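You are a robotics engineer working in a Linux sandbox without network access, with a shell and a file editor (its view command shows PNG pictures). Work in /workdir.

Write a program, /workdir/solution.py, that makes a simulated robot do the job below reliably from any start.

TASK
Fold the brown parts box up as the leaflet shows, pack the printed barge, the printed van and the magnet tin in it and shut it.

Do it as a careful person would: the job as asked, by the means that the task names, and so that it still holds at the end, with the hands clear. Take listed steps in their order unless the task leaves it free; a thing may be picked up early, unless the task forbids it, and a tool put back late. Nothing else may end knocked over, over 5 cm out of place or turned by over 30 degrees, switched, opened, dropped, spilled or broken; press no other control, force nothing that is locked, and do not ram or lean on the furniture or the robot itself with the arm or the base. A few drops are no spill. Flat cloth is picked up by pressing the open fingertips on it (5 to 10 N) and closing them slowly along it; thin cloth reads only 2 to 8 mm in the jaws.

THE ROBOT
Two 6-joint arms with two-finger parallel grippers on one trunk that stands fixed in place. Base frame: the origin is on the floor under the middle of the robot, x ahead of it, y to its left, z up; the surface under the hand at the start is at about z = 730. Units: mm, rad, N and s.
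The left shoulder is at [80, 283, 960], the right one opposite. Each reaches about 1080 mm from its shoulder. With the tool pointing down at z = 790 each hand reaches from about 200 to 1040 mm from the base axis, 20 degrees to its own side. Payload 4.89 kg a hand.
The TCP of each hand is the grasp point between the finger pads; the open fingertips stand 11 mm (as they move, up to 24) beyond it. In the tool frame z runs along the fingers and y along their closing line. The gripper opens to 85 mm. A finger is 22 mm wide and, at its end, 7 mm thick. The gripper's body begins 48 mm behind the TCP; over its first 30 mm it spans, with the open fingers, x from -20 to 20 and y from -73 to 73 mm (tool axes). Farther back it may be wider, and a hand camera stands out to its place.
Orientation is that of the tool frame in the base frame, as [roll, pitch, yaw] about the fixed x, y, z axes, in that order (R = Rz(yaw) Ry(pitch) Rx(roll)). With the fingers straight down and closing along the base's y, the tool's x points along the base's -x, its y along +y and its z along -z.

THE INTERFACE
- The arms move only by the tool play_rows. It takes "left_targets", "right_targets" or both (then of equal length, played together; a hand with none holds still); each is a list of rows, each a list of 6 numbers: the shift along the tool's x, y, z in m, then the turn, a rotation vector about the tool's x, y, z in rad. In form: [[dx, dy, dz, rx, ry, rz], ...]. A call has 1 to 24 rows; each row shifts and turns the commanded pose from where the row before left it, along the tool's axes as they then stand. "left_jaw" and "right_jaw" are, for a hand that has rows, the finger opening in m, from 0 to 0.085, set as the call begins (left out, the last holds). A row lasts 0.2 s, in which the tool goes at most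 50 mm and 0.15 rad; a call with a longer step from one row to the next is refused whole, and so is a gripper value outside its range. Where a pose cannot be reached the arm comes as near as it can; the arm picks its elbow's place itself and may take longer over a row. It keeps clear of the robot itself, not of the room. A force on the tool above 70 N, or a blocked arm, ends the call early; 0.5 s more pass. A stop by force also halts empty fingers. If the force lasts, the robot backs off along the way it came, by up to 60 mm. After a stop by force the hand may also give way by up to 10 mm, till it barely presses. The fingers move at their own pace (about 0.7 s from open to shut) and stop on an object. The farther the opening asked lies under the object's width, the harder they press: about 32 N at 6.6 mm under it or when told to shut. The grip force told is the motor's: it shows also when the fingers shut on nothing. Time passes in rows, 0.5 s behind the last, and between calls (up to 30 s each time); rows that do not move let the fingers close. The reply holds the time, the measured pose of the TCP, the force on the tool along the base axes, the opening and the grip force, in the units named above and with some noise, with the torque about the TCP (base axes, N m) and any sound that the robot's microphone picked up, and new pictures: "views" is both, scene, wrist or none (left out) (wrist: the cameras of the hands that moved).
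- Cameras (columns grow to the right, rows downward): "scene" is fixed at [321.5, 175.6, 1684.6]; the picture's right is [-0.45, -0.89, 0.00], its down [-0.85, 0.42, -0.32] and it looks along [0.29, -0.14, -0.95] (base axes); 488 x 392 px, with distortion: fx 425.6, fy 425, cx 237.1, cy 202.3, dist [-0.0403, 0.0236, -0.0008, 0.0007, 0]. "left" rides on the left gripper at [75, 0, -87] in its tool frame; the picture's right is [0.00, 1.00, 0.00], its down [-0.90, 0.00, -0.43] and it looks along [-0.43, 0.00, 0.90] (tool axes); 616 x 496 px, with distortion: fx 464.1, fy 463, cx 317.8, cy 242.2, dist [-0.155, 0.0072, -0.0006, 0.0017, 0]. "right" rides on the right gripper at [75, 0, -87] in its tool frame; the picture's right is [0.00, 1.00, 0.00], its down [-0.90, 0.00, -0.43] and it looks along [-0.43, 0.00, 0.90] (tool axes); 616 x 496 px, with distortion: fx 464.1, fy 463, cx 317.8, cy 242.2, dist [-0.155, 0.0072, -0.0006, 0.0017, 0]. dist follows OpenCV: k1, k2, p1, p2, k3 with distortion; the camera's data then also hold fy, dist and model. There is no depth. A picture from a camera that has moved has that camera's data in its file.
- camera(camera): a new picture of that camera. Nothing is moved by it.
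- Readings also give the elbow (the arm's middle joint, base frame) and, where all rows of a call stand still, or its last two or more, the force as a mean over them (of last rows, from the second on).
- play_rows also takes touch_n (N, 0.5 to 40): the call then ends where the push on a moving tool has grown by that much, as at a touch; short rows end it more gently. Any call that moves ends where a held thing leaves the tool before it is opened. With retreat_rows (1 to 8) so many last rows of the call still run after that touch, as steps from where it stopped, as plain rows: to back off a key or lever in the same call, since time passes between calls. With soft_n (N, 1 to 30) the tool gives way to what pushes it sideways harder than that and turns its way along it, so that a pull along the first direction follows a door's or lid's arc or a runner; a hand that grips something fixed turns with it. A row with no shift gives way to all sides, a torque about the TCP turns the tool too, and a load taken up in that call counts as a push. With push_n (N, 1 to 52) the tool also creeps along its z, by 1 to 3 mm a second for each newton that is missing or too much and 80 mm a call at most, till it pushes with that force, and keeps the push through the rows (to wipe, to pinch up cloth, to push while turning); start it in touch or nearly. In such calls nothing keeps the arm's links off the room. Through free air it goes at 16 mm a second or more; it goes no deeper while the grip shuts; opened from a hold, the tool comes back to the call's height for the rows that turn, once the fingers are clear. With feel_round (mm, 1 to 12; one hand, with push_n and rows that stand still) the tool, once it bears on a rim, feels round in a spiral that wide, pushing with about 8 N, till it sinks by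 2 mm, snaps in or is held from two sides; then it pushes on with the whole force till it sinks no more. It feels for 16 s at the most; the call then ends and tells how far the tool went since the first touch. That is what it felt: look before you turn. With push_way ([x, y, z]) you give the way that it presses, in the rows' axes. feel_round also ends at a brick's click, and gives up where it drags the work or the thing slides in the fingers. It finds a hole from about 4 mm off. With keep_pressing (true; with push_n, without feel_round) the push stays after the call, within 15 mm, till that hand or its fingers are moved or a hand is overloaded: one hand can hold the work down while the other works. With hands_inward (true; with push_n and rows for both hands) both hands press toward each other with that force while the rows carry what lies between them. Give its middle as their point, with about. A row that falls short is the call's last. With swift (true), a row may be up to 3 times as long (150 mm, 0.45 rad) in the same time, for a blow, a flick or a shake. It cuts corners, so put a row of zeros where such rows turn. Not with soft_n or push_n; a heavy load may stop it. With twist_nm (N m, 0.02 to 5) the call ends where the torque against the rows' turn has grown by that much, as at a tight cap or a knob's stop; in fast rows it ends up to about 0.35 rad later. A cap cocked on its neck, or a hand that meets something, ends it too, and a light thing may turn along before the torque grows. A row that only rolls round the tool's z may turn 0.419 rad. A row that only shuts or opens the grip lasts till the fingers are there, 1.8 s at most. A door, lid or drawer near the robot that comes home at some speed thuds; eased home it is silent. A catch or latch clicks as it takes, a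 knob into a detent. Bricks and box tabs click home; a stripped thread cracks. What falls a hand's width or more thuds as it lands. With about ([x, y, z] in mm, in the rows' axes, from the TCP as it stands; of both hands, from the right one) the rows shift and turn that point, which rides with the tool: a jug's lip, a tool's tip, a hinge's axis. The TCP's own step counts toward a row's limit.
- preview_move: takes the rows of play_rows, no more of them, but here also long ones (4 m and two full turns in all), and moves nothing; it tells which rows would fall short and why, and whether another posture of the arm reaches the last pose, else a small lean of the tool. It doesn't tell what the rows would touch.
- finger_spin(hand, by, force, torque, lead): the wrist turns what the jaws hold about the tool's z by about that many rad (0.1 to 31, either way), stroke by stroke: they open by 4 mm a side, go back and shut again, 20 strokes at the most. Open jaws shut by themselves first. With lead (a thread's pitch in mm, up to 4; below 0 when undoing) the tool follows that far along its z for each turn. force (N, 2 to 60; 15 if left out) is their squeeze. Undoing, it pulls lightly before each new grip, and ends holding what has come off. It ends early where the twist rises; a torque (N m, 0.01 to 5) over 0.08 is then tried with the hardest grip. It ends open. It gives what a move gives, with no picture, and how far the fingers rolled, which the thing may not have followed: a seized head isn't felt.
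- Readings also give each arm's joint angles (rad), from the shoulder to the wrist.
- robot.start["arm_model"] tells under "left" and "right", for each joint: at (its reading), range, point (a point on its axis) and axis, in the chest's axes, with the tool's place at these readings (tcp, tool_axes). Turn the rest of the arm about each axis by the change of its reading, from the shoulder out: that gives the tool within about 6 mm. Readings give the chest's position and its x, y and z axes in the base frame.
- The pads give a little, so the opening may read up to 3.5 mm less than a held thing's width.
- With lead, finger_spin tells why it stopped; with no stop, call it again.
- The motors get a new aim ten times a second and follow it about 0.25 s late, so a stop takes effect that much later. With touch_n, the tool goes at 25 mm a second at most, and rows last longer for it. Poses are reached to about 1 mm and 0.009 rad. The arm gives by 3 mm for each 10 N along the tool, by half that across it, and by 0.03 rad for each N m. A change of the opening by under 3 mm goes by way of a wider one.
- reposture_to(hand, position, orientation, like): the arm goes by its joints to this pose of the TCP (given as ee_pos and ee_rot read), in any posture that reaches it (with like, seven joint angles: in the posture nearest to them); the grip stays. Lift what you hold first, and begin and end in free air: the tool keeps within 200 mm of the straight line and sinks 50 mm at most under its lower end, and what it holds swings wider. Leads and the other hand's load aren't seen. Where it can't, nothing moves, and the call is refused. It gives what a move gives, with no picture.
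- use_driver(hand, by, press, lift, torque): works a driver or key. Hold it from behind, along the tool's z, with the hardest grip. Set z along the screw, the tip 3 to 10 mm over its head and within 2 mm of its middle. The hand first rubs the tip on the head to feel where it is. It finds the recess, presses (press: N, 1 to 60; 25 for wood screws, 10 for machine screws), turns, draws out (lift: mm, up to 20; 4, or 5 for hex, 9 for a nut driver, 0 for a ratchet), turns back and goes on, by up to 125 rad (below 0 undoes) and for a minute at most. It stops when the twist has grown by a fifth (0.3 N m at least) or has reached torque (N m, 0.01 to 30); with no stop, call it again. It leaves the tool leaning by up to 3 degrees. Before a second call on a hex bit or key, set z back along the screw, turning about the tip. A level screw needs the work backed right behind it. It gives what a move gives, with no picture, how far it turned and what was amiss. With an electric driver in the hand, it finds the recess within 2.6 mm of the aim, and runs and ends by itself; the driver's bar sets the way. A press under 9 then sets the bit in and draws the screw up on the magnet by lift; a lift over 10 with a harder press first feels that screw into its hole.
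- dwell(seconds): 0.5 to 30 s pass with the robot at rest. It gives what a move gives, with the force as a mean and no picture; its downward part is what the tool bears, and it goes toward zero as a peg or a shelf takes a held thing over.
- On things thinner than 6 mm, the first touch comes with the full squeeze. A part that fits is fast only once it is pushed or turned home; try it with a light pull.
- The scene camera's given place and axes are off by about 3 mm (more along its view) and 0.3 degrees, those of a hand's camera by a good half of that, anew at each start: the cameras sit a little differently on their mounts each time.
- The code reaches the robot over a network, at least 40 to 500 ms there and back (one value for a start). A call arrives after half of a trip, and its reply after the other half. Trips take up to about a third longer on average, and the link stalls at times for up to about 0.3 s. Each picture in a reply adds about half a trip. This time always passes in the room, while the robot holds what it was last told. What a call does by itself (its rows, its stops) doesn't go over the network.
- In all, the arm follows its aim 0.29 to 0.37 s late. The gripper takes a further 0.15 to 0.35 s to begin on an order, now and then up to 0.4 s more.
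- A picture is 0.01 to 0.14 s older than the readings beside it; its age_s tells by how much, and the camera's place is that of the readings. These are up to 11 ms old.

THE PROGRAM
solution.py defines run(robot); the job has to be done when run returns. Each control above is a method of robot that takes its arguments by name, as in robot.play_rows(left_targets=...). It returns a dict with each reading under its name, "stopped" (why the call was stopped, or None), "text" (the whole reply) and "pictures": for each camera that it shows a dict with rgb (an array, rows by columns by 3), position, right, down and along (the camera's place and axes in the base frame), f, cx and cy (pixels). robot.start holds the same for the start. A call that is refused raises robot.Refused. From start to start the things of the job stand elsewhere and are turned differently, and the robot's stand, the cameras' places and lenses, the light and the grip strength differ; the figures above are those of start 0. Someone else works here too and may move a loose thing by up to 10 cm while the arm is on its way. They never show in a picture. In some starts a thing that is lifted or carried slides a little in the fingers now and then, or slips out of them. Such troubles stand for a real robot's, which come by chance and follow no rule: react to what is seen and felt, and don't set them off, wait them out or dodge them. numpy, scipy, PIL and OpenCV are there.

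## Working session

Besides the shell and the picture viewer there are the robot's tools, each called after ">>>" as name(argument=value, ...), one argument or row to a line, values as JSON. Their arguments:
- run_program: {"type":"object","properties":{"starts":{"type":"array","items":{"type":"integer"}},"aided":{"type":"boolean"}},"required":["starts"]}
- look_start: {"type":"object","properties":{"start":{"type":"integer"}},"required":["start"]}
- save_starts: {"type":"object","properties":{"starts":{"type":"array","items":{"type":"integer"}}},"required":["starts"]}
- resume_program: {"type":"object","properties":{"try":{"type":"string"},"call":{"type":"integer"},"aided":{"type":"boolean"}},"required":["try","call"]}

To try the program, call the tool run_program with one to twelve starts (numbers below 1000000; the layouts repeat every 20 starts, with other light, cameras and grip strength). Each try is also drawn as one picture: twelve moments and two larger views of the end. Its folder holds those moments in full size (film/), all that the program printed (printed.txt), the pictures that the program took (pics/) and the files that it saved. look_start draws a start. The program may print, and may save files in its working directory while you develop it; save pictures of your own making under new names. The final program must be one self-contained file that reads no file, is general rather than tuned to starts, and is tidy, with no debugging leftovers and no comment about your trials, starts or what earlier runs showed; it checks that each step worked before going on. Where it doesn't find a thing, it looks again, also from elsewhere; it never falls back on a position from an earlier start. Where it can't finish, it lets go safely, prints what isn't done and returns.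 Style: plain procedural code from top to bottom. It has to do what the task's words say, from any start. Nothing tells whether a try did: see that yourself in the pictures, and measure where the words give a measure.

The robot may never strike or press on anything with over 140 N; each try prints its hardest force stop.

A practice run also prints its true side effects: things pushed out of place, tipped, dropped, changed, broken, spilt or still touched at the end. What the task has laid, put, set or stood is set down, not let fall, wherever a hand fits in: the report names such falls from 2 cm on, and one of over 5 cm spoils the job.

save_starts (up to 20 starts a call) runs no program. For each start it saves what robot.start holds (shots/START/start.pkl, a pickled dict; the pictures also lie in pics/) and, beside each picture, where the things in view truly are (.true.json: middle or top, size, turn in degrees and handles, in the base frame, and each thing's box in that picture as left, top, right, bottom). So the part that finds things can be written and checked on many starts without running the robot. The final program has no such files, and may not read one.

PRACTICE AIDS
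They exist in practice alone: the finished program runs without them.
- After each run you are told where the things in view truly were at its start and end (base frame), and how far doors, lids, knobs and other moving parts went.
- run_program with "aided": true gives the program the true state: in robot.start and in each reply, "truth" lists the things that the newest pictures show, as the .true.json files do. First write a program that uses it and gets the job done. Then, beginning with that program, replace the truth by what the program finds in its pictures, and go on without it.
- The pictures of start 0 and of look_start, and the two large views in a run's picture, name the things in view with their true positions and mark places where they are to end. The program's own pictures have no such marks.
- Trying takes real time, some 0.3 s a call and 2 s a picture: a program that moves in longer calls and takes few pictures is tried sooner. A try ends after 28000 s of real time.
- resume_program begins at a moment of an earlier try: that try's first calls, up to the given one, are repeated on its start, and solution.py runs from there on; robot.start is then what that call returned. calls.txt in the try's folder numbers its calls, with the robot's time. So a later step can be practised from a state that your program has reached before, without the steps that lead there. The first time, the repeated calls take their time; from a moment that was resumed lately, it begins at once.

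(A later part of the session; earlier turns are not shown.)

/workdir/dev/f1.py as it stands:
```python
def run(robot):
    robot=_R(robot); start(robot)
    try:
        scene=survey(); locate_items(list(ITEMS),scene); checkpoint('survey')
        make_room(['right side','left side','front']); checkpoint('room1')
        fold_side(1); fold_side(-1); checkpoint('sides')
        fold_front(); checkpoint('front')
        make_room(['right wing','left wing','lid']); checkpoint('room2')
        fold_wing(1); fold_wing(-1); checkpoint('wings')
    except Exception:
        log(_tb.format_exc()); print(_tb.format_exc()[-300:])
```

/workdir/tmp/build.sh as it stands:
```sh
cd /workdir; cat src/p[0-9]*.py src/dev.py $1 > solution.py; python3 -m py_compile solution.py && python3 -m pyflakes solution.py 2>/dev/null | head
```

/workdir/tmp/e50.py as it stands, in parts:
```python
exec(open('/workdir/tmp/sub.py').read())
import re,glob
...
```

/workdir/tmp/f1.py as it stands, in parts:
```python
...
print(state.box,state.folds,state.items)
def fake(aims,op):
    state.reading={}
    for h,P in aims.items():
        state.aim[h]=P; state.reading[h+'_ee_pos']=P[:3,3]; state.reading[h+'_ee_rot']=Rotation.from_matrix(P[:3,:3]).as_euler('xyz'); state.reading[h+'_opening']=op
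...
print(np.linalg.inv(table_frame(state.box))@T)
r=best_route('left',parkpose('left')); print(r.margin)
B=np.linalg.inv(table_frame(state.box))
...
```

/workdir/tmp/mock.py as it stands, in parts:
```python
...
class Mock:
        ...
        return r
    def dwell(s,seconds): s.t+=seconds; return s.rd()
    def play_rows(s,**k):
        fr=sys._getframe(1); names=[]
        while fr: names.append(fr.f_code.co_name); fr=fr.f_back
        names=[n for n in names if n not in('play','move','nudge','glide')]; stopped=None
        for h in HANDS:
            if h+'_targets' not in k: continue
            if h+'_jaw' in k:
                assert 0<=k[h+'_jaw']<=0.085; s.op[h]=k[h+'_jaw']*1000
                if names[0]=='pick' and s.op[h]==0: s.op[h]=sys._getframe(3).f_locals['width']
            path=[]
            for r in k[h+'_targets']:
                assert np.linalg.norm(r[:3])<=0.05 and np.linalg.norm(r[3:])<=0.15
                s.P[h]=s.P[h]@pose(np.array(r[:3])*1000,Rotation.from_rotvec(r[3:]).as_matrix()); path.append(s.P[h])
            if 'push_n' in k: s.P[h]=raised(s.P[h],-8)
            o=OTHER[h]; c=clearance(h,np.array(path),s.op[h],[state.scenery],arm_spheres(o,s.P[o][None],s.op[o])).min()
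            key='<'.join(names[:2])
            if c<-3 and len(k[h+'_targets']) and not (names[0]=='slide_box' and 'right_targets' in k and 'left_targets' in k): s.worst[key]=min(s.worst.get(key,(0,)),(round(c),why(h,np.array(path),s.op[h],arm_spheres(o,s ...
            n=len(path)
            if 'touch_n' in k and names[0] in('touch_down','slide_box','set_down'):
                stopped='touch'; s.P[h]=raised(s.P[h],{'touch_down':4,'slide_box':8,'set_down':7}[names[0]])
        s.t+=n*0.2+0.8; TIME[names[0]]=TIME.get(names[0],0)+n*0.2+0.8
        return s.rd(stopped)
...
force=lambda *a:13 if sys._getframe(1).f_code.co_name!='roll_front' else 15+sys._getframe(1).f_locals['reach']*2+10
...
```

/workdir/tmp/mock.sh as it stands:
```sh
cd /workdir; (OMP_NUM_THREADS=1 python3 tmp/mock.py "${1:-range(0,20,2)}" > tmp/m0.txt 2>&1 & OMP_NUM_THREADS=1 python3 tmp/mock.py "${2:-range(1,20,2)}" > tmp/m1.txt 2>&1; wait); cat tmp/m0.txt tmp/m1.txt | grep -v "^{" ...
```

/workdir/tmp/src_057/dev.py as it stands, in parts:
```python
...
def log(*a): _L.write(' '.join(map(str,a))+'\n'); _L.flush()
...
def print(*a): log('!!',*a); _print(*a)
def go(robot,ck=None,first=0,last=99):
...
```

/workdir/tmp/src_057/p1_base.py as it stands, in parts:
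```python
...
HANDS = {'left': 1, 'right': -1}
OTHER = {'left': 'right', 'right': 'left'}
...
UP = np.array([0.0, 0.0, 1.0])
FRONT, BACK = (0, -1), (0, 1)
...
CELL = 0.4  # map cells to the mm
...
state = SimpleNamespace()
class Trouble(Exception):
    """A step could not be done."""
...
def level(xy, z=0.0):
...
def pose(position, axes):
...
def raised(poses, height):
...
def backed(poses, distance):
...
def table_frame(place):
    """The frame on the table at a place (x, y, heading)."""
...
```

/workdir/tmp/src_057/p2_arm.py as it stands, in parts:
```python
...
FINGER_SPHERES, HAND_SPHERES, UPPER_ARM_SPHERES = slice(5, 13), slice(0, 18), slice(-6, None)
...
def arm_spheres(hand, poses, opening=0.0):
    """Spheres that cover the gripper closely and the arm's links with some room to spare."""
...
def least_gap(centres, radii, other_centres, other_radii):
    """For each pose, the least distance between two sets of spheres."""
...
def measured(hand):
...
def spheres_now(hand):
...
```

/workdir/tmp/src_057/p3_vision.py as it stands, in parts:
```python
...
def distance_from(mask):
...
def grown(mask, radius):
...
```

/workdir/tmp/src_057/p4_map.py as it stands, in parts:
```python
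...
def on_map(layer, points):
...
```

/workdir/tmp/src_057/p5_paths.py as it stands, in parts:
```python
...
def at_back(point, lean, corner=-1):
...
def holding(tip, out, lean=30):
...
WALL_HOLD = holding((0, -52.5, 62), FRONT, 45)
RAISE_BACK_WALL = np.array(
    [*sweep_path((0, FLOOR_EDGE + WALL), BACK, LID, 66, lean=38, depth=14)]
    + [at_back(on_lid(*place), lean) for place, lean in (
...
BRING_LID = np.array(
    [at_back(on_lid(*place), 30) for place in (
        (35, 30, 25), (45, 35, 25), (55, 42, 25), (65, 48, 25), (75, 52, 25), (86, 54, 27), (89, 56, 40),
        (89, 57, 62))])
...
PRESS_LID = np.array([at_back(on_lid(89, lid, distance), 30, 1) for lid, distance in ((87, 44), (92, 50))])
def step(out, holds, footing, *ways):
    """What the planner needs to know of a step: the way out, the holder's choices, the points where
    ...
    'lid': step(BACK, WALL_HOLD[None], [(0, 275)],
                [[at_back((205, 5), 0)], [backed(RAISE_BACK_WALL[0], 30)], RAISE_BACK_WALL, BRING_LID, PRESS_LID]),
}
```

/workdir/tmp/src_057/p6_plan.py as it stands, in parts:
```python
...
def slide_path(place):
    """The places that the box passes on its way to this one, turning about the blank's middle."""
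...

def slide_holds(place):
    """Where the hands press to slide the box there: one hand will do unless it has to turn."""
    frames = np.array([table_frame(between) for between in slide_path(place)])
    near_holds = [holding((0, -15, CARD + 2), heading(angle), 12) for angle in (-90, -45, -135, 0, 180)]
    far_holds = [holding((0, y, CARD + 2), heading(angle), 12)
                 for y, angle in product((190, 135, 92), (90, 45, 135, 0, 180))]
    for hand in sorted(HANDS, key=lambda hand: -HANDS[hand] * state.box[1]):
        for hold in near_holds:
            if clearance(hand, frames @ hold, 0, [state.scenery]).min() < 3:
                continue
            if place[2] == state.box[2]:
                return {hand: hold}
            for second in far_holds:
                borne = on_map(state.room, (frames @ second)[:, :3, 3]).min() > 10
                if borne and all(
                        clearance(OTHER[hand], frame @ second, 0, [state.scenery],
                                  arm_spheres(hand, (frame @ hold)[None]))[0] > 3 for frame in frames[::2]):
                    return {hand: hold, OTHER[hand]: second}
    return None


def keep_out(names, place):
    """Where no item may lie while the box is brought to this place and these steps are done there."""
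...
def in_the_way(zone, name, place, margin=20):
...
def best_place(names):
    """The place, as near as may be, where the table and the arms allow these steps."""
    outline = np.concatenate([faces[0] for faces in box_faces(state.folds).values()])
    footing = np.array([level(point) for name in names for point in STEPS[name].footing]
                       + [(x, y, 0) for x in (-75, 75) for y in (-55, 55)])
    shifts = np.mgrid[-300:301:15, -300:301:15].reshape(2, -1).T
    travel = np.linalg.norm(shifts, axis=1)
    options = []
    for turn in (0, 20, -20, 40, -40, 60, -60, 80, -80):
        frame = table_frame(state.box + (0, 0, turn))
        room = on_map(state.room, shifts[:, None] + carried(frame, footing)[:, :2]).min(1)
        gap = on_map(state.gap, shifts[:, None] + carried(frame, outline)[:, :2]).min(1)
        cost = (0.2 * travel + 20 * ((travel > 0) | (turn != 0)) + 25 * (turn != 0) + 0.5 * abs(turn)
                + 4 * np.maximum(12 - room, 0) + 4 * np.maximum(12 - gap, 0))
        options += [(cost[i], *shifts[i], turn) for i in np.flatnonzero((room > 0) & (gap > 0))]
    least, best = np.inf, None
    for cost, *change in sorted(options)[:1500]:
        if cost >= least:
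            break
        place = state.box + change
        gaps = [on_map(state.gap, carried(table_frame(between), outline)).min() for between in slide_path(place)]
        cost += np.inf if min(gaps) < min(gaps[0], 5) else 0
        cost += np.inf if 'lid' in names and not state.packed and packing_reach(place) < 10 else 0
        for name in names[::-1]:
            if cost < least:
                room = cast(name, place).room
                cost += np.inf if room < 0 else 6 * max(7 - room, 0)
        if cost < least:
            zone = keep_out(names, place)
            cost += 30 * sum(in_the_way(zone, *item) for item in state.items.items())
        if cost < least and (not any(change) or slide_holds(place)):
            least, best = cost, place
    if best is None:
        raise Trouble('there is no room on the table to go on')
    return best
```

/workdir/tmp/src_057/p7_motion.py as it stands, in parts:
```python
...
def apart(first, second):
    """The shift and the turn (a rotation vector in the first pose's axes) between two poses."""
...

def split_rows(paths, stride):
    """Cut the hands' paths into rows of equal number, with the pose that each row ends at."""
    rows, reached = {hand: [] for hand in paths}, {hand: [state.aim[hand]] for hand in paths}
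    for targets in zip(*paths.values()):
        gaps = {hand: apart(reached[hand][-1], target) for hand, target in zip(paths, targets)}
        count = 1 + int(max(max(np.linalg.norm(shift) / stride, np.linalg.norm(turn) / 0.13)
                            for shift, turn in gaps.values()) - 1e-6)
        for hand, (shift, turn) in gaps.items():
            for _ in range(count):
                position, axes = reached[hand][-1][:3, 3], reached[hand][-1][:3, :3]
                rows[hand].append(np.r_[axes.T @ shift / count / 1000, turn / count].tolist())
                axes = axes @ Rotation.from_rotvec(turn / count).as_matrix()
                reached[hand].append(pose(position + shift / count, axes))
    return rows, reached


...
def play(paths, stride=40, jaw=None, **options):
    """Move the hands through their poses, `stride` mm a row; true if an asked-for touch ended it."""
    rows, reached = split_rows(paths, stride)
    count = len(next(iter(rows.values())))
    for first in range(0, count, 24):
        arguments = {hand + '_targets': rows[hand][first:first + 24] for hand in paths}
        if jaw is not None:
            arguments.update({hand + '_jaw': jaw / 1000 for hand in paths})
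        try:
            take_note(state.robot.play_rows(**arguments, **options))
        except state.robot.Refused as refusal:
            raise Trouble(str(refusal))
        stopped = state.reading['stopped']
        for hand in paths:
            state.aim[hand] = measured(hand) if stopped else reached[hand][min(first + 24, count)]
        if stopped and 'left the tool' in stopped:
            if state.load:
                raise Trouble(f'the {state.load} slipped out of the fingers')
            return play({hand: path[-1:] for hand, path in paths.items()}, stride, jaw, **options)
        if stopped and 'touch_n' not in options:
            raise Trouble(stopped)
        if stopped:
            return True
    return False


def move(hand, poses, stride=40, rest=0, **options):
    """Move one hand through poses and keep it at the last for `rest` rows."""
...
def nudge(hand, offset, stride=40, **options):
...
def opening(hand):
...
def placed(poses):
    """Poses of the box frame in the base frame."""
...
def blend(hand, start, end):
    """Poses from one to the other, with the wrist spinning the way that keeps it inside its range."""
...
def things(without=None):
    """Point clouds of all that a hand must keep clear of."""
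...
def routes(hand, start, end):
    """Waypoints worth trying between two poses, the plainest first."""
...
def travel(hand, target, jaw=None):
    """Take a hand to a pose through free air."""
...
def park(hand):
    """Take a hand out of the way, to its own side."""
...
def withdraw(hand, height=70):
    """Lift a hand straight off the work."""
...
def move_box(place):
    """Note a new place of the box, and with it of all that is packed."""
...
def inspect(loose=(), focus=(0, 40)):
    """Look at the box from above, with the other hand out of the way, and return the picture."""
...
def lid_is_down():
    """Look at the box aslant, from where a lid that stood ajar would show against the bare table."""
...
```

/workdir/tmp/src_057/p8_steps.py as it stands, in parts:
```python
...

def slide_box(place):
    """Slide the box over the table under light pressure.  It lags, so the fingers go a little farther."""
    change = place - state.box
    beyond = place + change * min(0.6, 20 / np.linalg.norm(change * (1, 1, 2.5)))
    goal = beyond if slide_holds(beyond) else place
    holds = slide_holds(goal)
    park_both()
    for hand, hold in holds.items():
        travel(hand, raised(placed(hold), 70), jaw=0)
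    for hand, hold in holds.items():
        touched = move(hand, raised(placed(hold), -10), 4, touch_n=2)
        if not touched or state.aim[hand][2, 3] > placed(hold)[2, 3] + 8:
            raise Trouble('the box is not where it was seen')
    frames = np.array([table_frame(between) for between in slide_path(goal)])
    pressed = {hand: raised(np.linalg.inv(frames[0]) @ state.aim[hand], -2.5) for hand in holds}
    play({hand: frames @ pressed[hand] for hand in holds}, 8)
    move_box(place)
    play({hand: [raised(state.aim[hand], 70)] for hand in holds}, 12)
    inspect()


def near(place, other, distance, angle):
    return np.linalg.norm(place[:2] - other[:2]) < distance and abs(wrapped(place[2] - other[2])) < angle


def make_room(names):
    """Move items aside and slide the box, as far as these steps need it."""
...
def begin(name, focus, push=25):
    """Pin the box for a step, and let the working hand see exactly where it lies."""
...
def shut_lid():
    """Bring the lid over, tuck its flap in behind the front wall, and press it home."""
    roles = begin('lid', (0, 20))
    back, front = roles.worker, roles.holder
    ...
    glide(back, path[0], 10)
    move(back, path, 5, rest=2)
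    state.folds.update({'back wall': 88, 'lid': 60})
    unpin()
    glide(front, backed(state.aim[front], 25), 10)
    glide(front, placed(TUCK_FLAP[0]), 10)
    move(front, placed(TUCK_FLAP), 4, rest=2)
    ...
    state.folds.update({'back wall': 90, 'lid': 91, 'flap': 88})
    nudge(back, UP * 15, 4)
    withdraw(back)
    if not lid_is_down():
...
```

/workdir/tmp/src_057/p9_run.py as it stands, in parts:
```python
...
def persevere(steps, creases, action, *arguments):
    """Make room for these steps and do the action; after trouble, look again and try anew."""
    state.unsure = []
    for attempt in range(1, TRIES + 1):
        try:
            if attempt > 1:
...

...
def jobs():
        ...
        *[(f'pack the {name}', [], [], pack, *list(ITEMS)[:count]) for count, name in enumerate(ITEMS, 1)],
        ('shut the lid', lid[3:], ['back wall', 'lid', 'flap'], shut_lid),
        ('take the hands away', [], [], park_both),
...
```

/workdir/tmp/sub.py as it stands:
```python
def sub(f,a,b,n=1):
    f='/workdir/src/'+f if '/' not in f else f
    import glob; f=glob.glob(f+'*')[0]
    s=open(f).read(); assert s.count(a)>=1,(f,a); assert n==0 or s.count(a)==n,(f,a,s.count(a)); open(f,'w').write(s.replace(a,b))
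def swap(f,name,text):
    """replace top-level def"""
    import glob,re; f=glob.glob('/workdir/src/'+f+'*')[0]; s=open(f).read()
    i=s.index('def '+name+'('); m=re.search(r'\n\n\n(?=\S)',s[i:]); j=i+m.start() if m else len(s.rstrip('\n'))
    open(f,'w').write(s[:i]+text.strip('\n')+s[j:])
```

```bash
cd /workdir; for f in runs/05[67]_*/log.txt; do grep -B3 -A3 "touch_down<raise_back_wall" $f | grep -v "CAM\|fit\|SEE" | awk -v f=$f '{s=s" | "$4" "$5" "$6" "$7" "$8" "$9" "$10" "$11} END{print substr(f,6,12),s}' | sed 's/op0.[0-9]//g; s/stopped//; s/ in//g' | cut -c1-330; done; grep -n "" runs/057_start103/log.txt | sed -n '/CHECKPOINT j8/,/CHECKPOINT j9/p' | cut -c1-170 | head -50
```

```text
056_start115 
056_start63/ 
056_start72/ 
056_start73/ 
056_start75/ 
056_start77/ 
056_start78/ 
056_start79/ 
056_start93/ 
056_start95/ 
057_start101  | l [ 0.4 276.7 33.5] F[-1.1 0.2 0.7] | l [ 0.9 237.5 49.5] F[-1.1 2.2 0.6] | l [ 1. 236.9 33.6] F[0.5 8.2 4.4] | l [ 2. 236.9 32.6] F[0.7 1. 1. | l [ -0.4 234. 32.5] F[-0.3 12.5 0.2] | l [ 0.1 177.9 129.1] F[-1.7 2.7 2.6] | l [ -0.2 251. 127.4] F[0.8 0.5 0.1]
057_start103  | r [ 0.9 277.3 32.4] F[ 0.4 0.4 | r [ 0.9 235.9 49.8] F[0.1 5.6 0.6] | r [ 0.8 233.2 35.1] F[-0.9 6.9 6.8] | r [ 0.9 235. 33.5] F[-0.1 8.7 0.8] | r [ 0.1 230.7 33.8] F[ 0.2 11.9 | r [ -0.3 173.1 131.4] F[-0.4 0.1 -0.7] | r [ -0.4 249.7 131.1] F[ 0.3 -0.7 |         | r [ -0.4 275.6 31.6] F[-0.5 -0.5 -0.2] | r [ -0.
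057_start104  | l [ -0. 275.4 33.8] F[-1.3 0.1 0.1] | l [ -1.2 237. 51.9] F[-0.4 3.4 1.5] | l [ -0.6 234. 32.6] F[-0.2 1.6 1. | l [ 0.3 234.2 24. ] F[ 0.1 | l [ -0.8 230.3 24.6] F[0.4 4. 1.8] | l [ -0.6 230. 25.5] F[0.8 8.5 1.3] | l [ -0.7 172.8 122.7] F[-0.2 1.2 1.
057_start106  | l [ -1. 275.8 33.5] F[ 0. -0.3 | l [ 2.6 235.4 47.9] F[-0.3 2.7 1.3] | l [ 1.8 232.8 32. ] F[-0. 4.1 | l [ 2.1 232.8 30.7] F[-0.5 2.7 0.8] | l [ -0.2 231.9 31.6] F[1. 7.5 1.3] | l [ -1.2 175. 130. ] F[-0.5 1.6 | l [ -1.7 248.9 129.1] F[ 0.1 0.
057_start110  | l [ -1.1 275.2 33. ] F[ 0.5 | l [ -0.2 237.1 49.8] F[1.2 2.8 0.5] | l [ 0.1 232.7 32.3] F[-0.7 2.9 0.3] | l [ 0. 234. 24.2] F[0.3 2.5 1.6] | l [ 0.1 230.3 24.5] F[ 0.8 3.9 | l [ 0.1 229.8 24.8] F[0.8 7.7 0.9] | l [ 0.8 174. 121.4] F[ 0.7 1.4
057_start113  | l [ 0.9 274.1 32.7] F[-0.8 0. -0.1] | l [ -1. 237.3 51.4] F[0.6 2.8 1. | l [ 0.3 235. 32.4] F[0.1 4. 1. | l [ 0.4 235.2 32.9] F[0.3 0.9 1.1] | l [ -1.3 232.6 34. ] F[ 1.3 | l [ -1.1 175.6 129. ] F[0.9 2.7 | l [ 1.3 249.7 129. ] F[-0.3 0.4
057_start116  | l [ 0.6 273.6 32.2] F[-0. 0.3 -0.8] | l [ 0.6 237.8 51.1] F[-0.6 3.6 2. | l [ 0.9 235.3 32.1] F[-1.1 3.3 -0.4] | l [ 0.6 235.4 28.9] F[0.7 2.2 0.8] | l [ -0.2 229.6 29.3] F[-0.3 2. 0.7] | l [ 0.2 227.3 28.9] F[0.3 3.5 1.3] | l [ -0.1 227. 29.5] F[0.2 7.5 0.3]
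057_start118  | r [ -1.9 278.5 30.4] F[ 0.3 0.2 | r [ -1.5 236.6 51.7] F[0.5 3.7 0.8] | r [ -1. 234.4 33.8] F[0.3 4.5 1.9] | r [ -1. 234.6 32.7] F[-0.7 2.3 0.8] | r [ -0.5 231.5 32.9] F[-0.5 10.2 0.9] | r [ -1. 174.8 131.5] F[-0.7 1.9 2.6] | r [ 0.7 249.4 131. ] F[-0.2 0.2
057_start119  | l [ 0.3 274. 32.9] F[-0.3 -0.9 0.2] | l [ -0.6 237.2 50.3] F[0.2 3.3 0.5] | l [ -0.8 234.2 32.2] F[-0.5 1.7 0.6] | l [ -0. 234.4 24.9] F[-0.9 1.9 0.7] | l [ 0.1 230.9 25.2] F[0.4 2.2 0.9] | l [ -0.3 230.6 25.3] F[-0.1 7.8 1. | l [ -0.4 173.5 123.6] F[1.1 2.9 1.5]
057_start122  | l [ -0.3 274.2 33. ] F[ 0.3 | l [ -0.2 237.2 51.3] F[0.3 3.7 1.7] | l [ 0. 234.5 34.2] F[0. 4.7 2.4] | l [ 0.3 234.9 32.5] F[0.2 2.5 0.5] | l [ -1.1 233.2 33.5] F[-0.2 11.9 1.3] | l [ -0.8 175.9 129.4] F[-1.1 3. 2.3] | l [ -0.8 249.5 129.1] F[1. 0.6 0.2]
057_start135  | l [ -1. 276.2 34. ] F[-0.3 0.4 | l [ -0.7 236. 50.8] F[0.3 3.2 0.9] | l [ -0.5 233.5 33. ] F[-1.2 2.7 | l [ -0.6 234.2 25.1] F[-0.7 2.4 0.4] | l [ 0.4 230.7 24.3] F[-0.8 3. 0.4] | l [ 0.8 230.3 23.9] F[0.2 9.5 1.5] | l [ -0.6 171.6 122.6] F[0.8 1.2 0.2]
057_start138  | r [ 0.2 275.6 33.9] F[-0.2 -0.3 0.1] | r [ 0. 236.8 50.3] F[-0.3 2. 0.3] | r [ 0.4 234.4 33.1] F[0.2 4.4 1.4] | r [ 0.3 234.5 32.7] F[0.4 1.5 1.5] | r [ -0.6 232.5 32.1] F[-0.9 11.1 1.7] | r [ -0.6 175.9 129.8] F[0.6 1.6 1.8] | r [ -0.4 250.3 129.2] F[-0. -0.6 0.2]
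456:== CHECKPOINT j8 call 320
457:321 1086s retreat<glide<travel l [ -6.7 -56.4 160.8] F[ 0.4 -0.1 -0.1] op0.1 
458:322 1089s retreat<glide<travel l [   1.4 -104.7  129.2] F[-0.2  0.9  0.2] op0.1 
459:323 1093s pin<begin<raise_back_wall l [ -1.6 -69.8  77.9] F[ 0.   0.1 -0.2] op0.1 
460:324 1094s pin<begin<raise_back_wall l [ -1.9 -71.7  71.6] F[ 4.1  0.6 26.6] op0.1 
461:325 1100s retreat<glide<travel r [ -3.8 150.1 232.9] F[-0.   0.3  0.3] op0.0 
462:326 1101s retreat<glide<travel r [ -3.8 150.2 232.8] F[0.5 0.5 0.1] op0.0 
463:327 CAM right look_from<begin<raise_back_wall fw=89 iw=85 lbe=89 lfe=90 ls=90 rbe=86 rfe=90 rs=90 wt=94
464:   fit 0.86 [587.5 223.8 154.8] {} 0.2s
465:   SEE right True  err [5.5 2.8] -0.2
466:328 1105s retreat<glide<travel r [ -0.5 275.1  80. ] F[ 0.3 -0.1 -0.2] op0.0 
467:329 1108s retreat<glide<raise_back_wall r [  0.9 277.3  32.4] F[ 0.4  0.4 -0.2] op0.0 
468:330 1112s raise_back_wall r [  0.9 235.9  49.8] F[0.1 5.6 0.6] op0.0 
469:331 1114s raise_back_wall r [  0.8 233.2  35.1] F[-0.9  6.9  6.8] op0.0 
470:332 1116s touch_down<raise_back_wall r [  0.9 235.   33.5] F[-0.1  8.7  0.8] op0.0 stopped in row 4 (right hand): the force on the tool changed by as much as was aske
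471:333 1118s push_and_lift<raise_back_wall r [  0.1 230.7  33.8] F[ 0.2 11.9 -0.2] op0.0 
472:334 1122s push_and_lift<raise_back_wall r [ -0.3 173.1 131.4] F[-0.4  0.1 -0.7] op0.0 
473:335 1125s raise_back_wall r [ -0.4 249.7 131.1] F[ 0.3 -0.7 -0.4] op0.0 
474:336 1128s retreat<glide<travel r [  1.  250.2  60.9] F[0.3 0.5 0. ] op0.0 
475:337 1134s raise_back_wall r [  0.1 169.2  97.2] F[-0.4 -0.4  0.1] op0.0 
476:338 1139s raise_back_wall r [ -1.8 104.7  86. ] F[ 0.4  0.4 -0.6] op0.0 
477:339 1143s raise_back_wall r [-0.3 46.5 96.5] F[ 0.3 -0.8 -0.1] op0.0 
478:340 1148s wait<raise_back_wall l [  1.3 -65.1  71.9] F[ 0.8 -1.  24. ] op0.1 r [-0.3 46.5 96.5] F[ 0.6 -0.1  0.2] op0.0 
479:341 1151s raise_back_wall r [ -0.4 143.3  58.7] F[ 0.4 -0.4 -0.4] op0.0 
480:342 1154s retreat<raise_back_wall r [ -0.6 177.5 118.7] F[-1.   0.3 -0.8] op0.0 
481:343 1155s retreat<unpin<raise_back_wall l [  2.6 -63.6  87.9] F[-0.6 -0.6  0.3] op0.1 
482:344 1158s retreat<withdraw<raise_back_wall l [  3.5 -64.5 147. ] F[-0.2  0.5  0.1] op0.1 
483:345 1163s retreat<glide<travel r [-45.9 754.4 323.6] F[ 0.5 -0.4 -0.9] op0.0 
484:346 1169s retreat<glide<travel l [-23.3 -23.9 242.6] F[1.1 0.5 0.5] op85.2 
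485:347 1172s retreat<glide<travel l [-28.6 -12.7 269.8] F[-0.1  0.3 -0.7] op85.2 
486:348 CAM left look_from<look_down<inspect fw=89 iw=85 lbe=89 lfe=90 ls=90 rbe=86 rfe=90 rs=90 wt=94
487:   fit 0.92 [582.9 221.7 154.5] {'bw': -13} 0.4s
488:   SEE left True  err [-0.1 -0.3] -0.5
489:   ITEMS ['van', 'barge', 'tin']
490:!! raise_back_wall: the back wall did not stay folded
491:349 1181s retreat<glide<travel l [ 507.4 -242.8  323.7] F[-0.2  0.1  0.9] op85.2 
492:350 CAM scene look_again 
493:   fit 0.67 [584.3 221.1 155. ] {'bw': 0, 'l': 15} 0.3s
494:   SEE scene True  err [ 1.3 -0.9] 0.0
495:351 1187s retreat<glide<travel l [-28.2  25.7 268.9] F[ 0.4 -0.1  0.8] op85.2 
496:352 CAM left look_from<look_down<inspect fw=89 iw=85 lbe=89 lfe=90 llw=97 ls=90 rbe=86 rfe=90 rs=90 wt=94
497:   fit 0.93 [583.2 221.6 154.5] {'bw': -12, 'l': 14} 0.5s
498:   SEE left True  err [ 0.2 -0.4] -0.5
499:   ITEMS ['van', 'barge', 'tin']
500:   ITEMS ['van', 'barge', 'tin']
501:   ITEMS ['van', 'barge', 'tin'] van (array([0.2, 0.6]), -2) barge (array([-2.8, -1.4]), 0) tin (array([ 1.2, -2.4]), 0)
502:353 1202s retreat<glide<travel l [ -8.3 -71.9 164.6] F[-0.4  0.2 -0.2] op0.1 
503:354 1206s retreat<glide<travel l [  -1.7 -104.4  128.8] F[ 0.4 -0.1  0.6] op0.1 
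504:355 1209s pin<begin<raise_back_wall l [  0.8 -68.5  80.1] F[-0.3  0.1  0.1] op0.1 
505:356 1211s pin<begin<raise_back_wall l [  0.7 -70.5  71.6] F[ 3.9 -0.1 27.4] op0.1 
```

```bash
cd /workdir; diff <(sed -n '/^def raise_back_wall/,/confirm/p' tmp/src_053/p8*.py) <(sed -n '/^def raise_back_wall/,/confirm/p' src/p8*.py); for f in runs/05[67]_*/log.txt; do awk -v f=$f '/push_and_lift<raise_back_wall/{s=s" | "$5$6" "$7" "$8" "$9" "$10" "$11" "$12} END{print substr(f,6,12),s}' $f | sed 's/op0.[0-9]//g'| cut -c1-260; grep "CAM" $f | awk '{for(i=1;i<=NF;i++) if($i~/^lf=/) s=s" "$i} END{print "      ",s}' | cut -c1-100; done
```

```text
2a3,5
>     if not state.folds['flap']:
>         make_room(['flap', 'lid'])
>         lift_flap()
9,10c12,15
<         move(hand, path, 5, rest=2)
<         state.folds['flap'] = 51
---
>         move(hand, path, 5, rest=4)
>         state.folds['flap'] = 51 if force(hand, level(BACK)) > 1.1 else 0
>         if not state.folds['flap']:
>             raise Trouble('the flap does not bear on the fingers')
13c18
<         edge[2, 3] = touch_table(hand) + 0.5
---
>         edge[2, 3] = touch_down(hand) + 0.5
056_start115  | [0.4 232. 33.4] F[-0.3 10.3 1.4]  | [0.3 174.5 130.7] F[0.1 2.1 2. ]
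        lf=31 lf=51 lf=51 lf=51 lf=51 lf=49 lf=49 lf=49 lf=49 lf=49 lf=49 lf=87
056_start63/  | [-0.3 229.5 28.1] F[0.4 1.9 0.9]  | [-0.4 229.4 27.2] F[1. 6.5 0.3]  | [1.2 172.3 127.3] F[0. 1.4 1. ]
        lf=30 lf=51 lf=51 lf=51 lf=51 lf=51 lf=51 lf=51 lf=50 lf=89
056_start72/  | [0.1 230.3 26.3] F[-1.5 5.8 0.7]  | [0.2 173.7 125.1] F[-0.8 2.2 1.8] 
        lf=32 lf=49 lf=49 lf=49 lf=49 lf=49 lf=49 lf=49 lf=49 lf=49 lf=86
056_start73/  | [0.1 231.8 25.7] F[0.4 7. 1.2]  | [-0.8 175.7 123.4] F[0.3 2.8 2.3] 
        lf=33 lf=50 lf=50 lf=50 lf=50 lf=50 lf=50 lf=50 lf=87
056_start75/  | [-0. 230. 24.8] F[-1. 3.3 0.4]  | [0.4 229.1 25. ] F[-0. 4.5 0.6] | [0.4 228.8 24.6] F[-0.1 7.4 1.4]  | [-0.1 171.4 122.8] F[-0.2 1.2 0.8] 
        lf=31 lf=51 lf=51 lf=51 lf=51 lf=51 lf=51 lf=51 lf=51 lf=51 lf=51 lf=51 lf=51 lf=87
056_start77/  | [0.5 230.5 28. ] F[1.1 3.3 0.2] | [0.6 228. 28. ] F[0.1 3.4 0.4] | [0.5 226.8 28.3] F[-0.9 3. 0. ] | [0.4 226.6 28.2] F[0.6 8. 0.4]  | [0.3 169.3 126.2] F[0. 2.2 1.5] 
        lf=31 lf=50 lf=50 lf=50 lf=50 lf=50 lf=50 lf=50 lf=50 lf=87
056_start78/  | [-0.1 229.6 28.1] F[0.1 0.3 0. ] | [-1.1 226.7 28.1] F[-0.3 -0.2 -0.1]  | [-0.5 223.6 28.4] F[0.5 0.7 1. ] | [-0.2 221.4 28.2] F[-0. -0.4 0.6]  | [0.7 230. 26.9] F[-0.9 -0.4 -0.2]  | [-0.3 227.4 26.9] F[ 0.1 -0.3 0.3] | [-0.1 224.2 26.7] F[-1.4
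       
056_start79/  | [-0.4 231.2 24.3] F[0. 9.6 0.7]  | [0.2 174.8 122.4] F[-0.2 1.7 0.8] 
        lf=50 lf=50 lf=50 lf=50 lf=50 lf=50 lf=88
056_start93/  | [0.3 230.7 26.5] F[-1.1 5.5 0. ] | [0.7 230.3 27.2] F[-0.9 9. 0.5]  | [0.9 175.4 123.6] F[0.7 2.2 0.2] 
        lf=32 lf=51 lf=51 lf=51 lf=51 lf=51 lf=51 lf=51 lf=85
056_start95/  | [-0.3 231.9 31.7] F[-0.5 10.3 0.2]  | [0.3 174.9 130.2] F[0.7 2.4 3.3] 
        lf=30 lf=50 lf=50 lf=50 lf=50 lf=50 lf=50 lf=50 lf=50 lf=87
057_start101  | [-0.4 234. 32.5] F[-0.3 12.5 0.2]  | [0.1 177.9 129.1] F[-1.7 2.7 2.6] 
        lf=32 lf=54 lf=54 lf=54 lf=54 lf=54 lf=54 lf=54 lf=54 lf=88
057_start103  | [0.1 230.7 33.8] F[ 0.2 11.9 -0.2] | [-0.3 173.1 131.4] F[-0.4 0.1 -0.7]  | [-0.9 232.1 26.6] F[-0.1 9.3 0.5]  | [0. 175.3 125.2] F[0.3 2.4 2.8] 
        lf=31 lf=67 lf=68 lf=68 lf=68 lf=68 lf=66 lf=66 lf=66 lf=66 lf=66 lf=66 lf=91
057_start104  | [-0.8 230.3 24.6] F[0.4 4. 1.8]  | [-0.6 230. 25.5] F[0.8 8.5 1.3]  | [-0.7 172.8 122.7] F[-0.2 1.2 1. ]
        lf=31 lf=50 lf=50 lf=50 lf=50 lf=50 lf=50 lf=50 lf=50 lf=50 lf=86
057_start106  | [-0.2 231.9 31.6] F[1. 7.5 1.3]  | [-1.2 175. 130. ] F[-0.5 1.6 1.4]
        lf=33 lf=50 lf=50 lf=50 lf=50 lf=50 lf=50 lf=50 lf=50 lf=50 lf=84
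057_start110  | [0.1 230.3 24.5] F[ 0.8 3.9 -0.2] | [0.1 229.8 24.8] F[0.8 7.7 0.9]  | [0.8 174. 121.4] F[ 0.7 1.4 -0.3]
        lf=51 lf=51 lf=51 lf=51 lf=51 lf=51 lf=51 lf=86
057_start113  | [-1.3 232.6 34. ] F[ 1.3 12.8 | [-1.1 175.6 129. ] F[0.9 2.7 2.4]
        lf=32 lf=53 lf=53 lf=53 lf=53 lf=53 lf=53 lf=53 lf=53 lf=53 lf=86
057_start116  | [-0.2 229.6 29.3] F[-0.3 2. 0.7]  | [0.2 227.3 28.9] F[0.3 3.5 1.3]  | [-0.1 227. 29.5] F[0.2 7.5 0.3]  | [0.8 170.3 127.2] F[-0.9 3.6 2.4] 
        lf=31 lf=50 lf=50 lf=50 lf=50 lf=50 lf=50 lf=50 lf=50 lf=50 lf=86
057_start118  | [-0.5 231.5 32.9] F[-0.5 10.2 0.9]  | [-1. 174.8 131.5] F[-0.7 1.9 2.6] 
        lf=52 lf=52 lf=52 lf=52 lf=52 lf=52 lf=52 lf=52 lf=52 lf=52 lf=52 lf=52 lf=54 lf=54 lf=54 lf
057_start119  | [0.1 230.9 25.2] F[0.4 2.2 0.9]  | [-0.3 230.6 25.3] F[-0.1 7.8 1. ] | [-0.4 173.5 123.6] F[1.1 2.9 1.5] 
        lf=51 lf=51 lf=51 lf=51 lf=51 lf=51 lf=86
057_start122  | [-1.1 233.2 33.5] F[-0.2 11.9 1.3]  | [-0.8 175.9 129.4] F[-1.1 3. 2.3] 
        lf=32 lf=52 lf=52 lf=52 lf=52 lf=52 lf=52 lf=52 lf=52 lf=52 lf=52 lf=87
057_start135  | [0.4 230.7 24.3] F[-0.8 3. 0.4]  | [0.8 230.3 23.9] F[0.2 9.5 1.5]  | [-0.6 171.6 122.6] F[0.8 1.2 0.2] 
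        lf=31 lf=51 lf=51 lf=51 lf=51 lf=40 lf=40 lf=40 lf=40 lf=40 lf=40 lf=40 lf=40
057_start138  | [-0.6 232.5 32.1] F[-0.9 11.1 1.7]  | [-0.6 175.9 129.8] F[0.6 1.6 1.8] 
        lf=52 lf=52 lf=52 lf=52 lf=52 lf=52 lf=52 lf=52 lf=52 lf=87
```

```bash
cd /workdir; cat > tmp/e1.py <<'E'
exec(open('/workdir/tmp/sub.py').read())
# arm model: gap to clouds on its own
swap('p2','clearance','''def cloud_gap(centres, radii, clouds):
    """For each pose, the least distance between a set of spheres and these point clouds."""
    gaps = [(cloud.query(centres, distance_upper_bound=130)[0] - radii).min(1) - 4 for cloud in clouds]
    return np.min([np.full(len(centres), np.inf), *gaps], axis=0)


def clearance(hand, poses, opening=0.0, obstacles=(), other=None):
    """For each pose, the arm's least distance from its limits, itself, the obstacles and the other arm."""
    centres, radii, spare = arm_spheres(hand, np.reshape(poses, (-1, 4, 4)), opening)
    beyond_bar = np.maximum(centres[..., [0, 2]] - [160, 800], 0)
    gaps = [spare, (np.linalg.norm(beyond_bar, axis=-1) - radii).min(1), cloud_gap(centres, radii, obstacles),
            least_gap(centres[:, HAND_SPHERES], radii[HAND_SPHERES],
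                      centres[:, UPPER_ARM_SPHERES], radii[UPPER_ARM_SPHERES])]
    if other is not None:
        gaps.append(least_gap(centres, radii, *other[:2]))
    return np.min(gaps, axis=0)
''')
# rows, shortfall
sub('p7','''def split_rows(paths, stride):''','''def row_between(first, second):
    shift, turn = apart(first, second)
    return np.r_[first[:3, :3].T @ shift / 1000, turn].tolist()


def split_rows(paths, stride):''')
sub('p7','''                position, axes = reached[hand][-1][:3, 3], reached[hand][-1][:3, :3]
                rows[hand].append(np.r_[axes.T @ shift / count / 1000, turn / count].tolist())
                axes = axes @ Rotation.from_rotvec(turn / count).as_matrix()
                reached[hand].append(pose(position + shift / count, axes))
''','''                last = reached[hand][-1]
                axes = last[:3, :3] @ Rotation.from_rotvec(turn / count).as_matrix()
                reached[hand].append(pose(last[:3, 3] + shift / count, axes))
                rows[hand].append(row_between(last, reached[hand][-1]))
''')
sub('p7','''        stopped = state.reading['stopped']
        for hand in paths:
            state.aim[hand] = measured(hand) if stopped else reached[hand][min(first + 24, count)]
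''','''        stopped, short = state.reading['stopped'], 'out of reach' in state.reading['text']
        for hand in paths:
            state.aim[hand] = measured(hand) if stopped or short else reached[hand][min(first + 24, count)]
''')
sub('p7','''        if stopped:
            return True
    return False
''','''        if stopped or short:
            return bool(stopped)
    return False
''')
swap('p7','best_route','''def within_reach(hand, path):
    """Whether the robot itself expects to follow a path that begins at the hand's aim."""
    poses = path[np.linspace(0, len(path) - 1, min(len(path), 25)).round().astype(int)]
    rows = [row_between(first, second) for first, second in zip(poses, poses[1:])]
    try:
        return 'fall short' not in state.robot.preview_move(**{hand + '_targets': rows})['text']
    except state.robot.Refused:
        return False


def best_route(hand, target, jaw=None):
    """Poses that take a hand to a target, and by how much they keep clear of all things.

    A route may begin and end with less room than is wanted on the way.
    """
    start, obstacles, other = state.aim[hand], things(state.load), spheres_now(OTHER[hand])
    width = np.clip(max(opening(hand), jaw or 0), 0, 85)
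    options = []
    for route in routes(hand, start, target):
        legs = [blend(hand, a, b) for a, b in zip(route, route[1:]) if not np.allclose(a, b)]
        path = np.concatenate([start[None], *legs, target[None]])
        from_things = cloud_gap(*arm_spheres(hand, path, width)[:2], obstacles)
        room = np.array([from_things, np.minimum(from_things, clearance(hand, path, width, other=other))])
        steps = np.arange(len(path))
        wanted = np.minimum(room[:, :1] + steps, room[:, -1:] + steps[::-1]) - 2
        margin = (room - np.minimum(wanted, 25 if state.load else 12)).min()
        sound = margin >= -12 and within_reach(hand, path)
        options.append(SimpleNamespace(path=path[1:], margin=margin, sound=sound))
        if sound and margin >= 0:
            break
    return max(options, key=lambda option: (option.sound, option.margin))
''')
# shut step, towing
sub('p5','''                [[at_back((205, 5), 0)], [backed(RAISE_BACK_WALL[0], 30)], RAISE_BACK_WALL, BRING_LID, PRESS_LID]),
''','''                [[at_back((205, 5), 0)], [backed(RAISE_BACK_WALL[0], 30)], RAISE_BACK_WALL, BRING_LID, PRESS_LID]),
    'shut': step(BACK, WALL_HOLD[None], [], [[backed(BRING_LID[0], 60)], BRING_LID, PRESS_LID]),
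''')
sub('p5','''RAISE_BACK_WALL = np.array(
''','''WALL_GRIPS = [holding((0, -57, 28), (way, 0), lean) for lean in (0, 20, -20) for way in (1, -1)]
RAISE_BACK_WALL = np.array(
''')
sub('p6','''def slide_holds(place):
    """Where the hands press to slide the box there: one hand will do unless it has to turn."""
    frames = np.array([table_frame(between) for between in slide_path(place)])
''','''def slide_frames(place):
    return np.array([table_frame(between) for between in slide_path(place)])


def must_tow():
    """Whether the box has to be moved by its front wall, for standing wings leave no room to press on it."""
    return 'right wing' in state.folds


def tow_grip(place):
    """A hand and its grip on the front wall that can take the box to a place."""
    frames = slide_frames(place)
    for hand, grip in product(sorted(HANDS, key=lambda hand: -HANDS[hand] * state.box[1]), WALL_GRIPS):
        if clearance(hand, [*frames @ grip, *raised(frames @ grip, 70)], 40, [state.scenery]).min() > 3:
            return hand, grip
    return None


def slide_holds(place):
    """Where the hands press to slide the box there: one hand will do unless it has to turn."""
    frames = slide_frames(place)
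''')
sub('p6','''        cost = (0.2 * travel + 20 * ((travel > 0) | (turn != 0)) + 25 * (turn != 0) + 0.5 * abs(turn)
''','''        cost = (0.2 * travel + reluctance * ((travel > 0) | (turn != 0)) + 25 * (turn != 0) + 0.5 * abs(turn)
''')
sub('p6','''    travel = np.linalg.norm(shifts, axis=1)
''','''    travel, reluctance = np.linalg.norm(shifts, axis=1), 80 if state.packed else 20
''')
sub('p6','''(not any(change) or slide_holds(place))''','''(not any(change) or (tow_grip if must_tow() else slide_holds)(place))''')
sub('p8','''    frames = np.array([table_frame(between) for between in slide_path(goal)])
''','''    frames = slide_frames(goal)
''')
sub('p8','''def near(place, other''','''def tow_box(place):
    """Grip the front wall and draw the box over the table by it."""
    hand, grip = tow_grip(place)
    park(OTHER[hand])
    travel(hand, raised(placed(grip), 70), jaw=40)
    if move(hand, placed(grip), 5, touch_n=6):
        raise Trouble('the jaws do not go over the front wall')
    move(hand, state.aim[hand], rest=5, jaw=0)
    move(hand, slide_frames(place) @ grip, 8, rest=2)
    move_box(place)
    move(hand, state.aim[hand], rest=4, jaw=36)
    withdraw(hand)
    inspect()


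def near(place, other''')
sub('p8','''            slide_box(place)
        elif''','''            (tow_box if must_tow() else slide_box)(place)
        elif''')
# flap
sub('p8','''        state.folds['flap'] = 51 if force(hand, level(BACK)) > 1.1 else 0
        if not state.folds['flap']:
            raise Trouble('the flap does not bear on the fingers')
        move(hand, placed(at_back((162, 8), 0)), 4, rest=2)
''','''        if state.folds['flap'] < 51 and force(hand, level(BACK)) < 1.1:
            state.folds['flap'] = 0
            raise Trouble('the flap does not bear on the fingers')
        state.folds['flap'] = 51
        move(hand, placed(at_back((165.5, 8), 0)), 4, rest=2)
''')
# shutting
sub('p8','''    roles = begin('lid', (0, 20))''','''    roles = begin('shut', (0, 20))''')
sub('p8','''    move(back, path, 5, rest=2)
    state.folds.update({'back wall': 88, 'lid': 60})
''','''    move(back, path, 5, rest=2)
    if np.linalg.norm(state.reading[back + '_force'] - state.zero[back]) > 12:
        raise Trouble('the wings do not go in')
    state.folds.update({'back wall': 88, 'lid': 60})
''')
sub('p8','''    nudge(back, UP * 15, 4)
''','''    state.unsure = []
    nudge(back, UP * 15, 4)
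''')
sub('p9',"""('shut the lid', lid[3:], [""","""('shut the lid', ['shut'], [""")
E
python3 tmp/e1.py; sed -i "s/^    def dwell(s,seconds)/    def preview_move(s,**k): s.pv=getattr(s,'pv',0)+1; assert len(list(k.values())[0])<=24; return {'text':'every row is in reach'}\n    def dwell(s,seconds)/" tmp/mock.py; tail -8 tmp/mock.py; cat src/p[0-9]*.py > tmp/x.py; python3 -m pyflakes tmp/x.py; awk 'length>120' tmp/x.py; cp tmp/m0.txt tmp/m0.old; cp tmp/m1.txt tmp/m1.old; time sh tmp/mock.sh
```

```text
        for h in HANDS: glide(h,raised(state.aim[h],max(0,1050-state.aim[h][2,3])),jaw=0); park(h)
        for j in jobs()[1:]:
            if j[3] is pack and j[-1] not in state.items: continue
            persevere(*j[1:])
        for h in HANDS: park(h)
    except Trouble as e: res='FAIL %s: %s'%(j[0],traceback.format_exc().split('\n')[-9:-1:2])
    print(k,res,'%ds %d calls'%(m.t,m.n),EV,m.worst,'%.0fs'%(time.time()-t0),flush=True)
  print({k:round(v/len(KS)) for k,v in TIME.items()})
0 ok 1062s 345 calls ['barge[-105.  -90.]', 'slide[ 0.  0. 20.]'] {} 22s
1 ok 975s 322 calls ['slide[-75. -45.   0.]'] {'pin<press_wall_top': (-4, 'l arm 5 at [465.   5. 817.] None')} 11s
2 ok 1033s 333 calls ['slide[-105.   90.  -40.]', 'slide[-15. -15.   0.]'] {'pin<press_wall_top': (-4, 'l arm 5 at [389.  83. 817.] tin')} 18s
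3 ok 1063s 347 calls ['slide[-60. -75.   0.]', 'slide[-15. 105.  40.]'] {'pin<press_wall_top': (-4, 'r arm 5 at [619. 111. 817.] tin')} 17s
4 ok 1022s 332 calls ['slide[45. 60.  0.]', 'slide[-75. -45.   0.]'] {'pin<press_wall_top': (-4, 'l arm 5 at [530. -97. 817.] tin')} 12s
5 ok 1019s 329 calls ['slide[-60.   0.   0.]'] {'pin<press_wall_top': (-4, 'l arm 5 at [524. 127. 817.] tin')} 10s
6 ok 962s 319 calls [] {'retreat<withdraw': (-14, 'r reach spin138 at [775.  48. 909.] tin'), 'retreat<travel': (-12, 'r reach spin133 at [697.  24. 975.] tin')} 11s
7 ok 1017s 334 calls ['slide[30. 15. 20.]', 'slide[-30.   0.   0.]'] {'pin<press_wall_top': (-4, 'l arm 5 at [470. -10. 817.] tin')} 12s
8 ok 991s 326 calls ['slide[-15.  30.   0.]', 'slide[-45. -30.   0.]'] {'pin<press_wall_top': (-4, 'l arm 5 at [517. -36. 817.] tin')} 10s
9 ok 1020s 334 calls ['slide[-75. -15.   0.]', 'slide[15. 30.  0.]'] {'pin<press_wall_top': (-4, 'r arm 5 at [748.  70. 817.] tin')} 12s
10 ok 1035s 334 calls ['slide[ 15. -90.   0.]'] {} 15s
11 ok 1061s 342 calls ['slide[  0. -45.   0.]', 'slide[-75.   0.   0.]', 'tin[-30.   0.]'] {'pin<press_wall_top': (-4, 'l arm 5 at [550.  77. 817.] tin')} 15s
12 ok 1039s 338 calls ['slide[-15. -15.   0.]', 'slide[-45. -45.  20.]'] {'pin<press_wall_top': (-4, 'l arm 5 at [493. -96. 817.] tin')} 13s
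13 ok 1078s 349 calls ['slide[  0. -15.  20.]', 'slide[-30.   0.   0.]', 'barge[-60.  15.]'] {} 17s
14 ok 1063s 348 calls ['slide[-15. -15.   0.]', 'slide[-105.  -30.   20.]', 'van[-90. -30.]'] {'pin<press_wall_top': (-4, 'l arm 5 at [621. -14. 817.] tin')} 20s
15 ok 1141s 363 calls ['slide[120. 195.  20.]', 'barge[ 150. -330.]', 'slide[ -75. -240.    0.]'] {'pin<press_wall_top': (-4, 'l arm 5 at [ 363. -167.  817.] barge')} 51s
16 ok 1086s 353 calls ['slide[-30. 105. -20.]', 'barge[120. 135.]', 'slide[-45. -30.   0.]', 'van[-15. -15.]'] {'pin<press_wall_top': (-4, 'l arm 5 at [492.  63. 817.] barge')} 43s
17 ok 1042s 341 calls ['slide[30. 45.  0.]', 'van[ 45. -15.]', 'slide[-60. -60.   0.]'] {'pin<press_wall_top': (-4, 'l arm 5 at [491.  12. 817.] van')} 40s
18 ok 1045s 342 calls ['slide[  0. 105.  40.]', 'tin[-75.   0.]'] {'pin<press_wall_top': (-4, 'r arm 5 at [690.  21. 817.] tin')} 18s
19 ok 1070s 345 calls ['slide[-90.  15.   0.]', 'barge[ 465. -210.]'] {'pin<press_wall_top': (-4, 'l arm 9 at [726.  65. 817.] barge')} 29s
python3.13: No module named pyflakes

real	3m35.495s
user	6m33.216s
sys	0m0.691s
```

```bash
cd /workdir; cat tmp/inj2.py; cat dev/all.py; sed -i 's/^def fake(aims,op):/state.robot=SimpleNamespace(preview_move=lambda **k:{"text":""},Refused=KeyError)\ndef fake(aims,op):/' tmp/f1.py; python3 tmp/f1.py | sed -n 7,18p
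```

```text
import pickle,numpy as np
keys={k:float(np.asarray(pickle.load(open(f'/workdir/shots/{k}/start.pkl','rb'))['pictures']['scene']['rgb'],float).mean()) for k in (118,101,104,122)}
fx={k:pickle.load(open(f'/workdir/shots/{k}/start.pkl','rb'))['pictures']['scene']['f'] for k in keys}
print(fx)
open('/workdir/dev/all.py','w').write('''TRIES=4
FX=%r
def run(robot):
    global find_everything, lift_flap, begin
    k=[k for k,f in FX.items() if abs(robot.start['pictures']['scene']['f']-f)<1e-3]
    k=k[0] if k else None
    if k in (118,122):
        _fe=find_everything
        def find_everything():
            _fe(); state.room=distance_from(~(state.room>0)&~(grown(state.covered,30*CELL)&(state.gap>25)))/CELL; print('INJECTED map')
    if k==101:
        _lf=lift_flap; done=[]
        def lift_flap():
            if done: return _lf()
            done.append(1); state.folds['flap']=30; print('INJECTED no flap')
    if k==104:
        _b=begin; seen=set()
        def begin(name,*a):
            r=_b(name,*a)
            if name in('front','left wing','flap') and name not in seen:
                seen.add(name); move_box(state.box-box_way(level(STEPS[name].out))*9); print('INJECTED offset',name)
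            return r
    go(robot,None,0,99)
'''%fx)
TRIES=4
FX={118: 485.7, 101: 347.3, 104: 514.9, 122: 440.6}
def run(robot):
    global find_everything, lift_flap, begin
    k=[k for k,f in FX.items() if abs(robot.start['pictures']['scene']['f']-f)<1e-3]
    k=k[0] if k else None
    if k in (118,122):
        _fe=find_everything
        def find_everything():
            _fe(); state.room=distance_from(~(state.room>0)&~(grown(state.covered,30*CELL)&(state.gap>25)))/CELL; print('INJECTED map')
    if k==101:
        _lf=lift_flap; done=[]
        def lift_flap():
            if done: return _lf()
            done.append(1); state.folds['flap']=30; print('INJECTED no flap')
    if k==104:
        _b=begin; seen=set()
        def begin(name,*a):
            r=_b(name,*a)
            if name in('front','left wing','flap') and name not in seen:
                seen.add(name); move_box(state.box-box_way(level(STEPS[name].out))*9); print('INJECTED offset',name)
            return r
    go(robot,None,0,99)
2.0
[-26.2  22.4 135.1] [32.] [27.] [36.6]
[-12.4  40.8 160.1] [36.] [36.] [38.2]
[  1.4  59.1 185.1] [39.] [37.] [39.7]
[ 15.2  77.5 210.1] [41.] [27.] [41.3]
[ 29.   95.9 235. ] [41.] [38.] [42.8]
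[ 42.8 114.3 260. ] [39.] [39.] [44.4]
[ 56.6 132.6 285. ] [36.] [36.] [46.]
[ 70.4 151.  310. ] [32.] [32.] [47.5]
[ 64.7 184.8 310.4] [59.] [59.] [46.9]
[ 59.  218.6 310.8] [80.] [80.] [46.3]
[ 53.3 252.4 311.2] [80.] [80.] [45.7]
```

```bash
cd /workdir; cat > dev/all.py <<'E'
TRIES=4
FX={118: 485.7, 101: 347.3, 104: 514.9, 122: 440.6}
def run(robot):
    global find_everything, lift_flap, shut_lid
    k=[k for k,f in FX.items() if abs(robot.start['pictures']['scene']['f']-f)<1e-3]
    k=k[0] if k else None
    def tow(changes):
        for ch in changes:
            place=state.box+ch
            zone=keep_out(['shut'],place)
            if tow_grip(place) and on_map(state.room,place[:2])>90 and not any(in_the_way(zone,n,p) for n,p in state.items.items() if n not in state.packed):
                print('INJECTED tow',ch); tow_box(place); log('   TOWED err',state.box-place); return
    if k in (118,):
        _fe=find_everything
        def find_everything():
            _fe(); state.room=distance_from(~(state.room>0)&~(grown(state.covered,30*CELL)&(state.gap>25)))/CELL; print('INJECTED map')
    if k==101:
        _s=shut_lid; done=[]
        def shut_lid():
            if not done:
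                done.append(1); tow([(30,-40,20),(-30,40,20),(-30,-40,-20),(0,0,15)]); make_room(['shut'])
            return _s()
    if k==122:
        _lf=lift_flap; done=[]
        def lift_flap():
            if not done:
                done.append(1); tow([(30,-40,25),(-30,40,25),(-30,-40,-25),(30,40,-25),(0,0,15)]); make_room(['flap','lid'])
            return _lf()
    if k==104:
        _s=shut_lid; done=[]
        def shut_lid():
            if len(done)<2:
                done.append(1); state.folds.update({'back wall': 90, 'lid': 91, 'flap': 88}); state.unsure=[]
                print('INJECTED not shut; seen as shut:',lid_is_down()); raise Trouble('injected')
            return _s()
    go(robot,None,0,99)
E
sh tmp/build.sh dev/all.py
```

```text
(no output)
```

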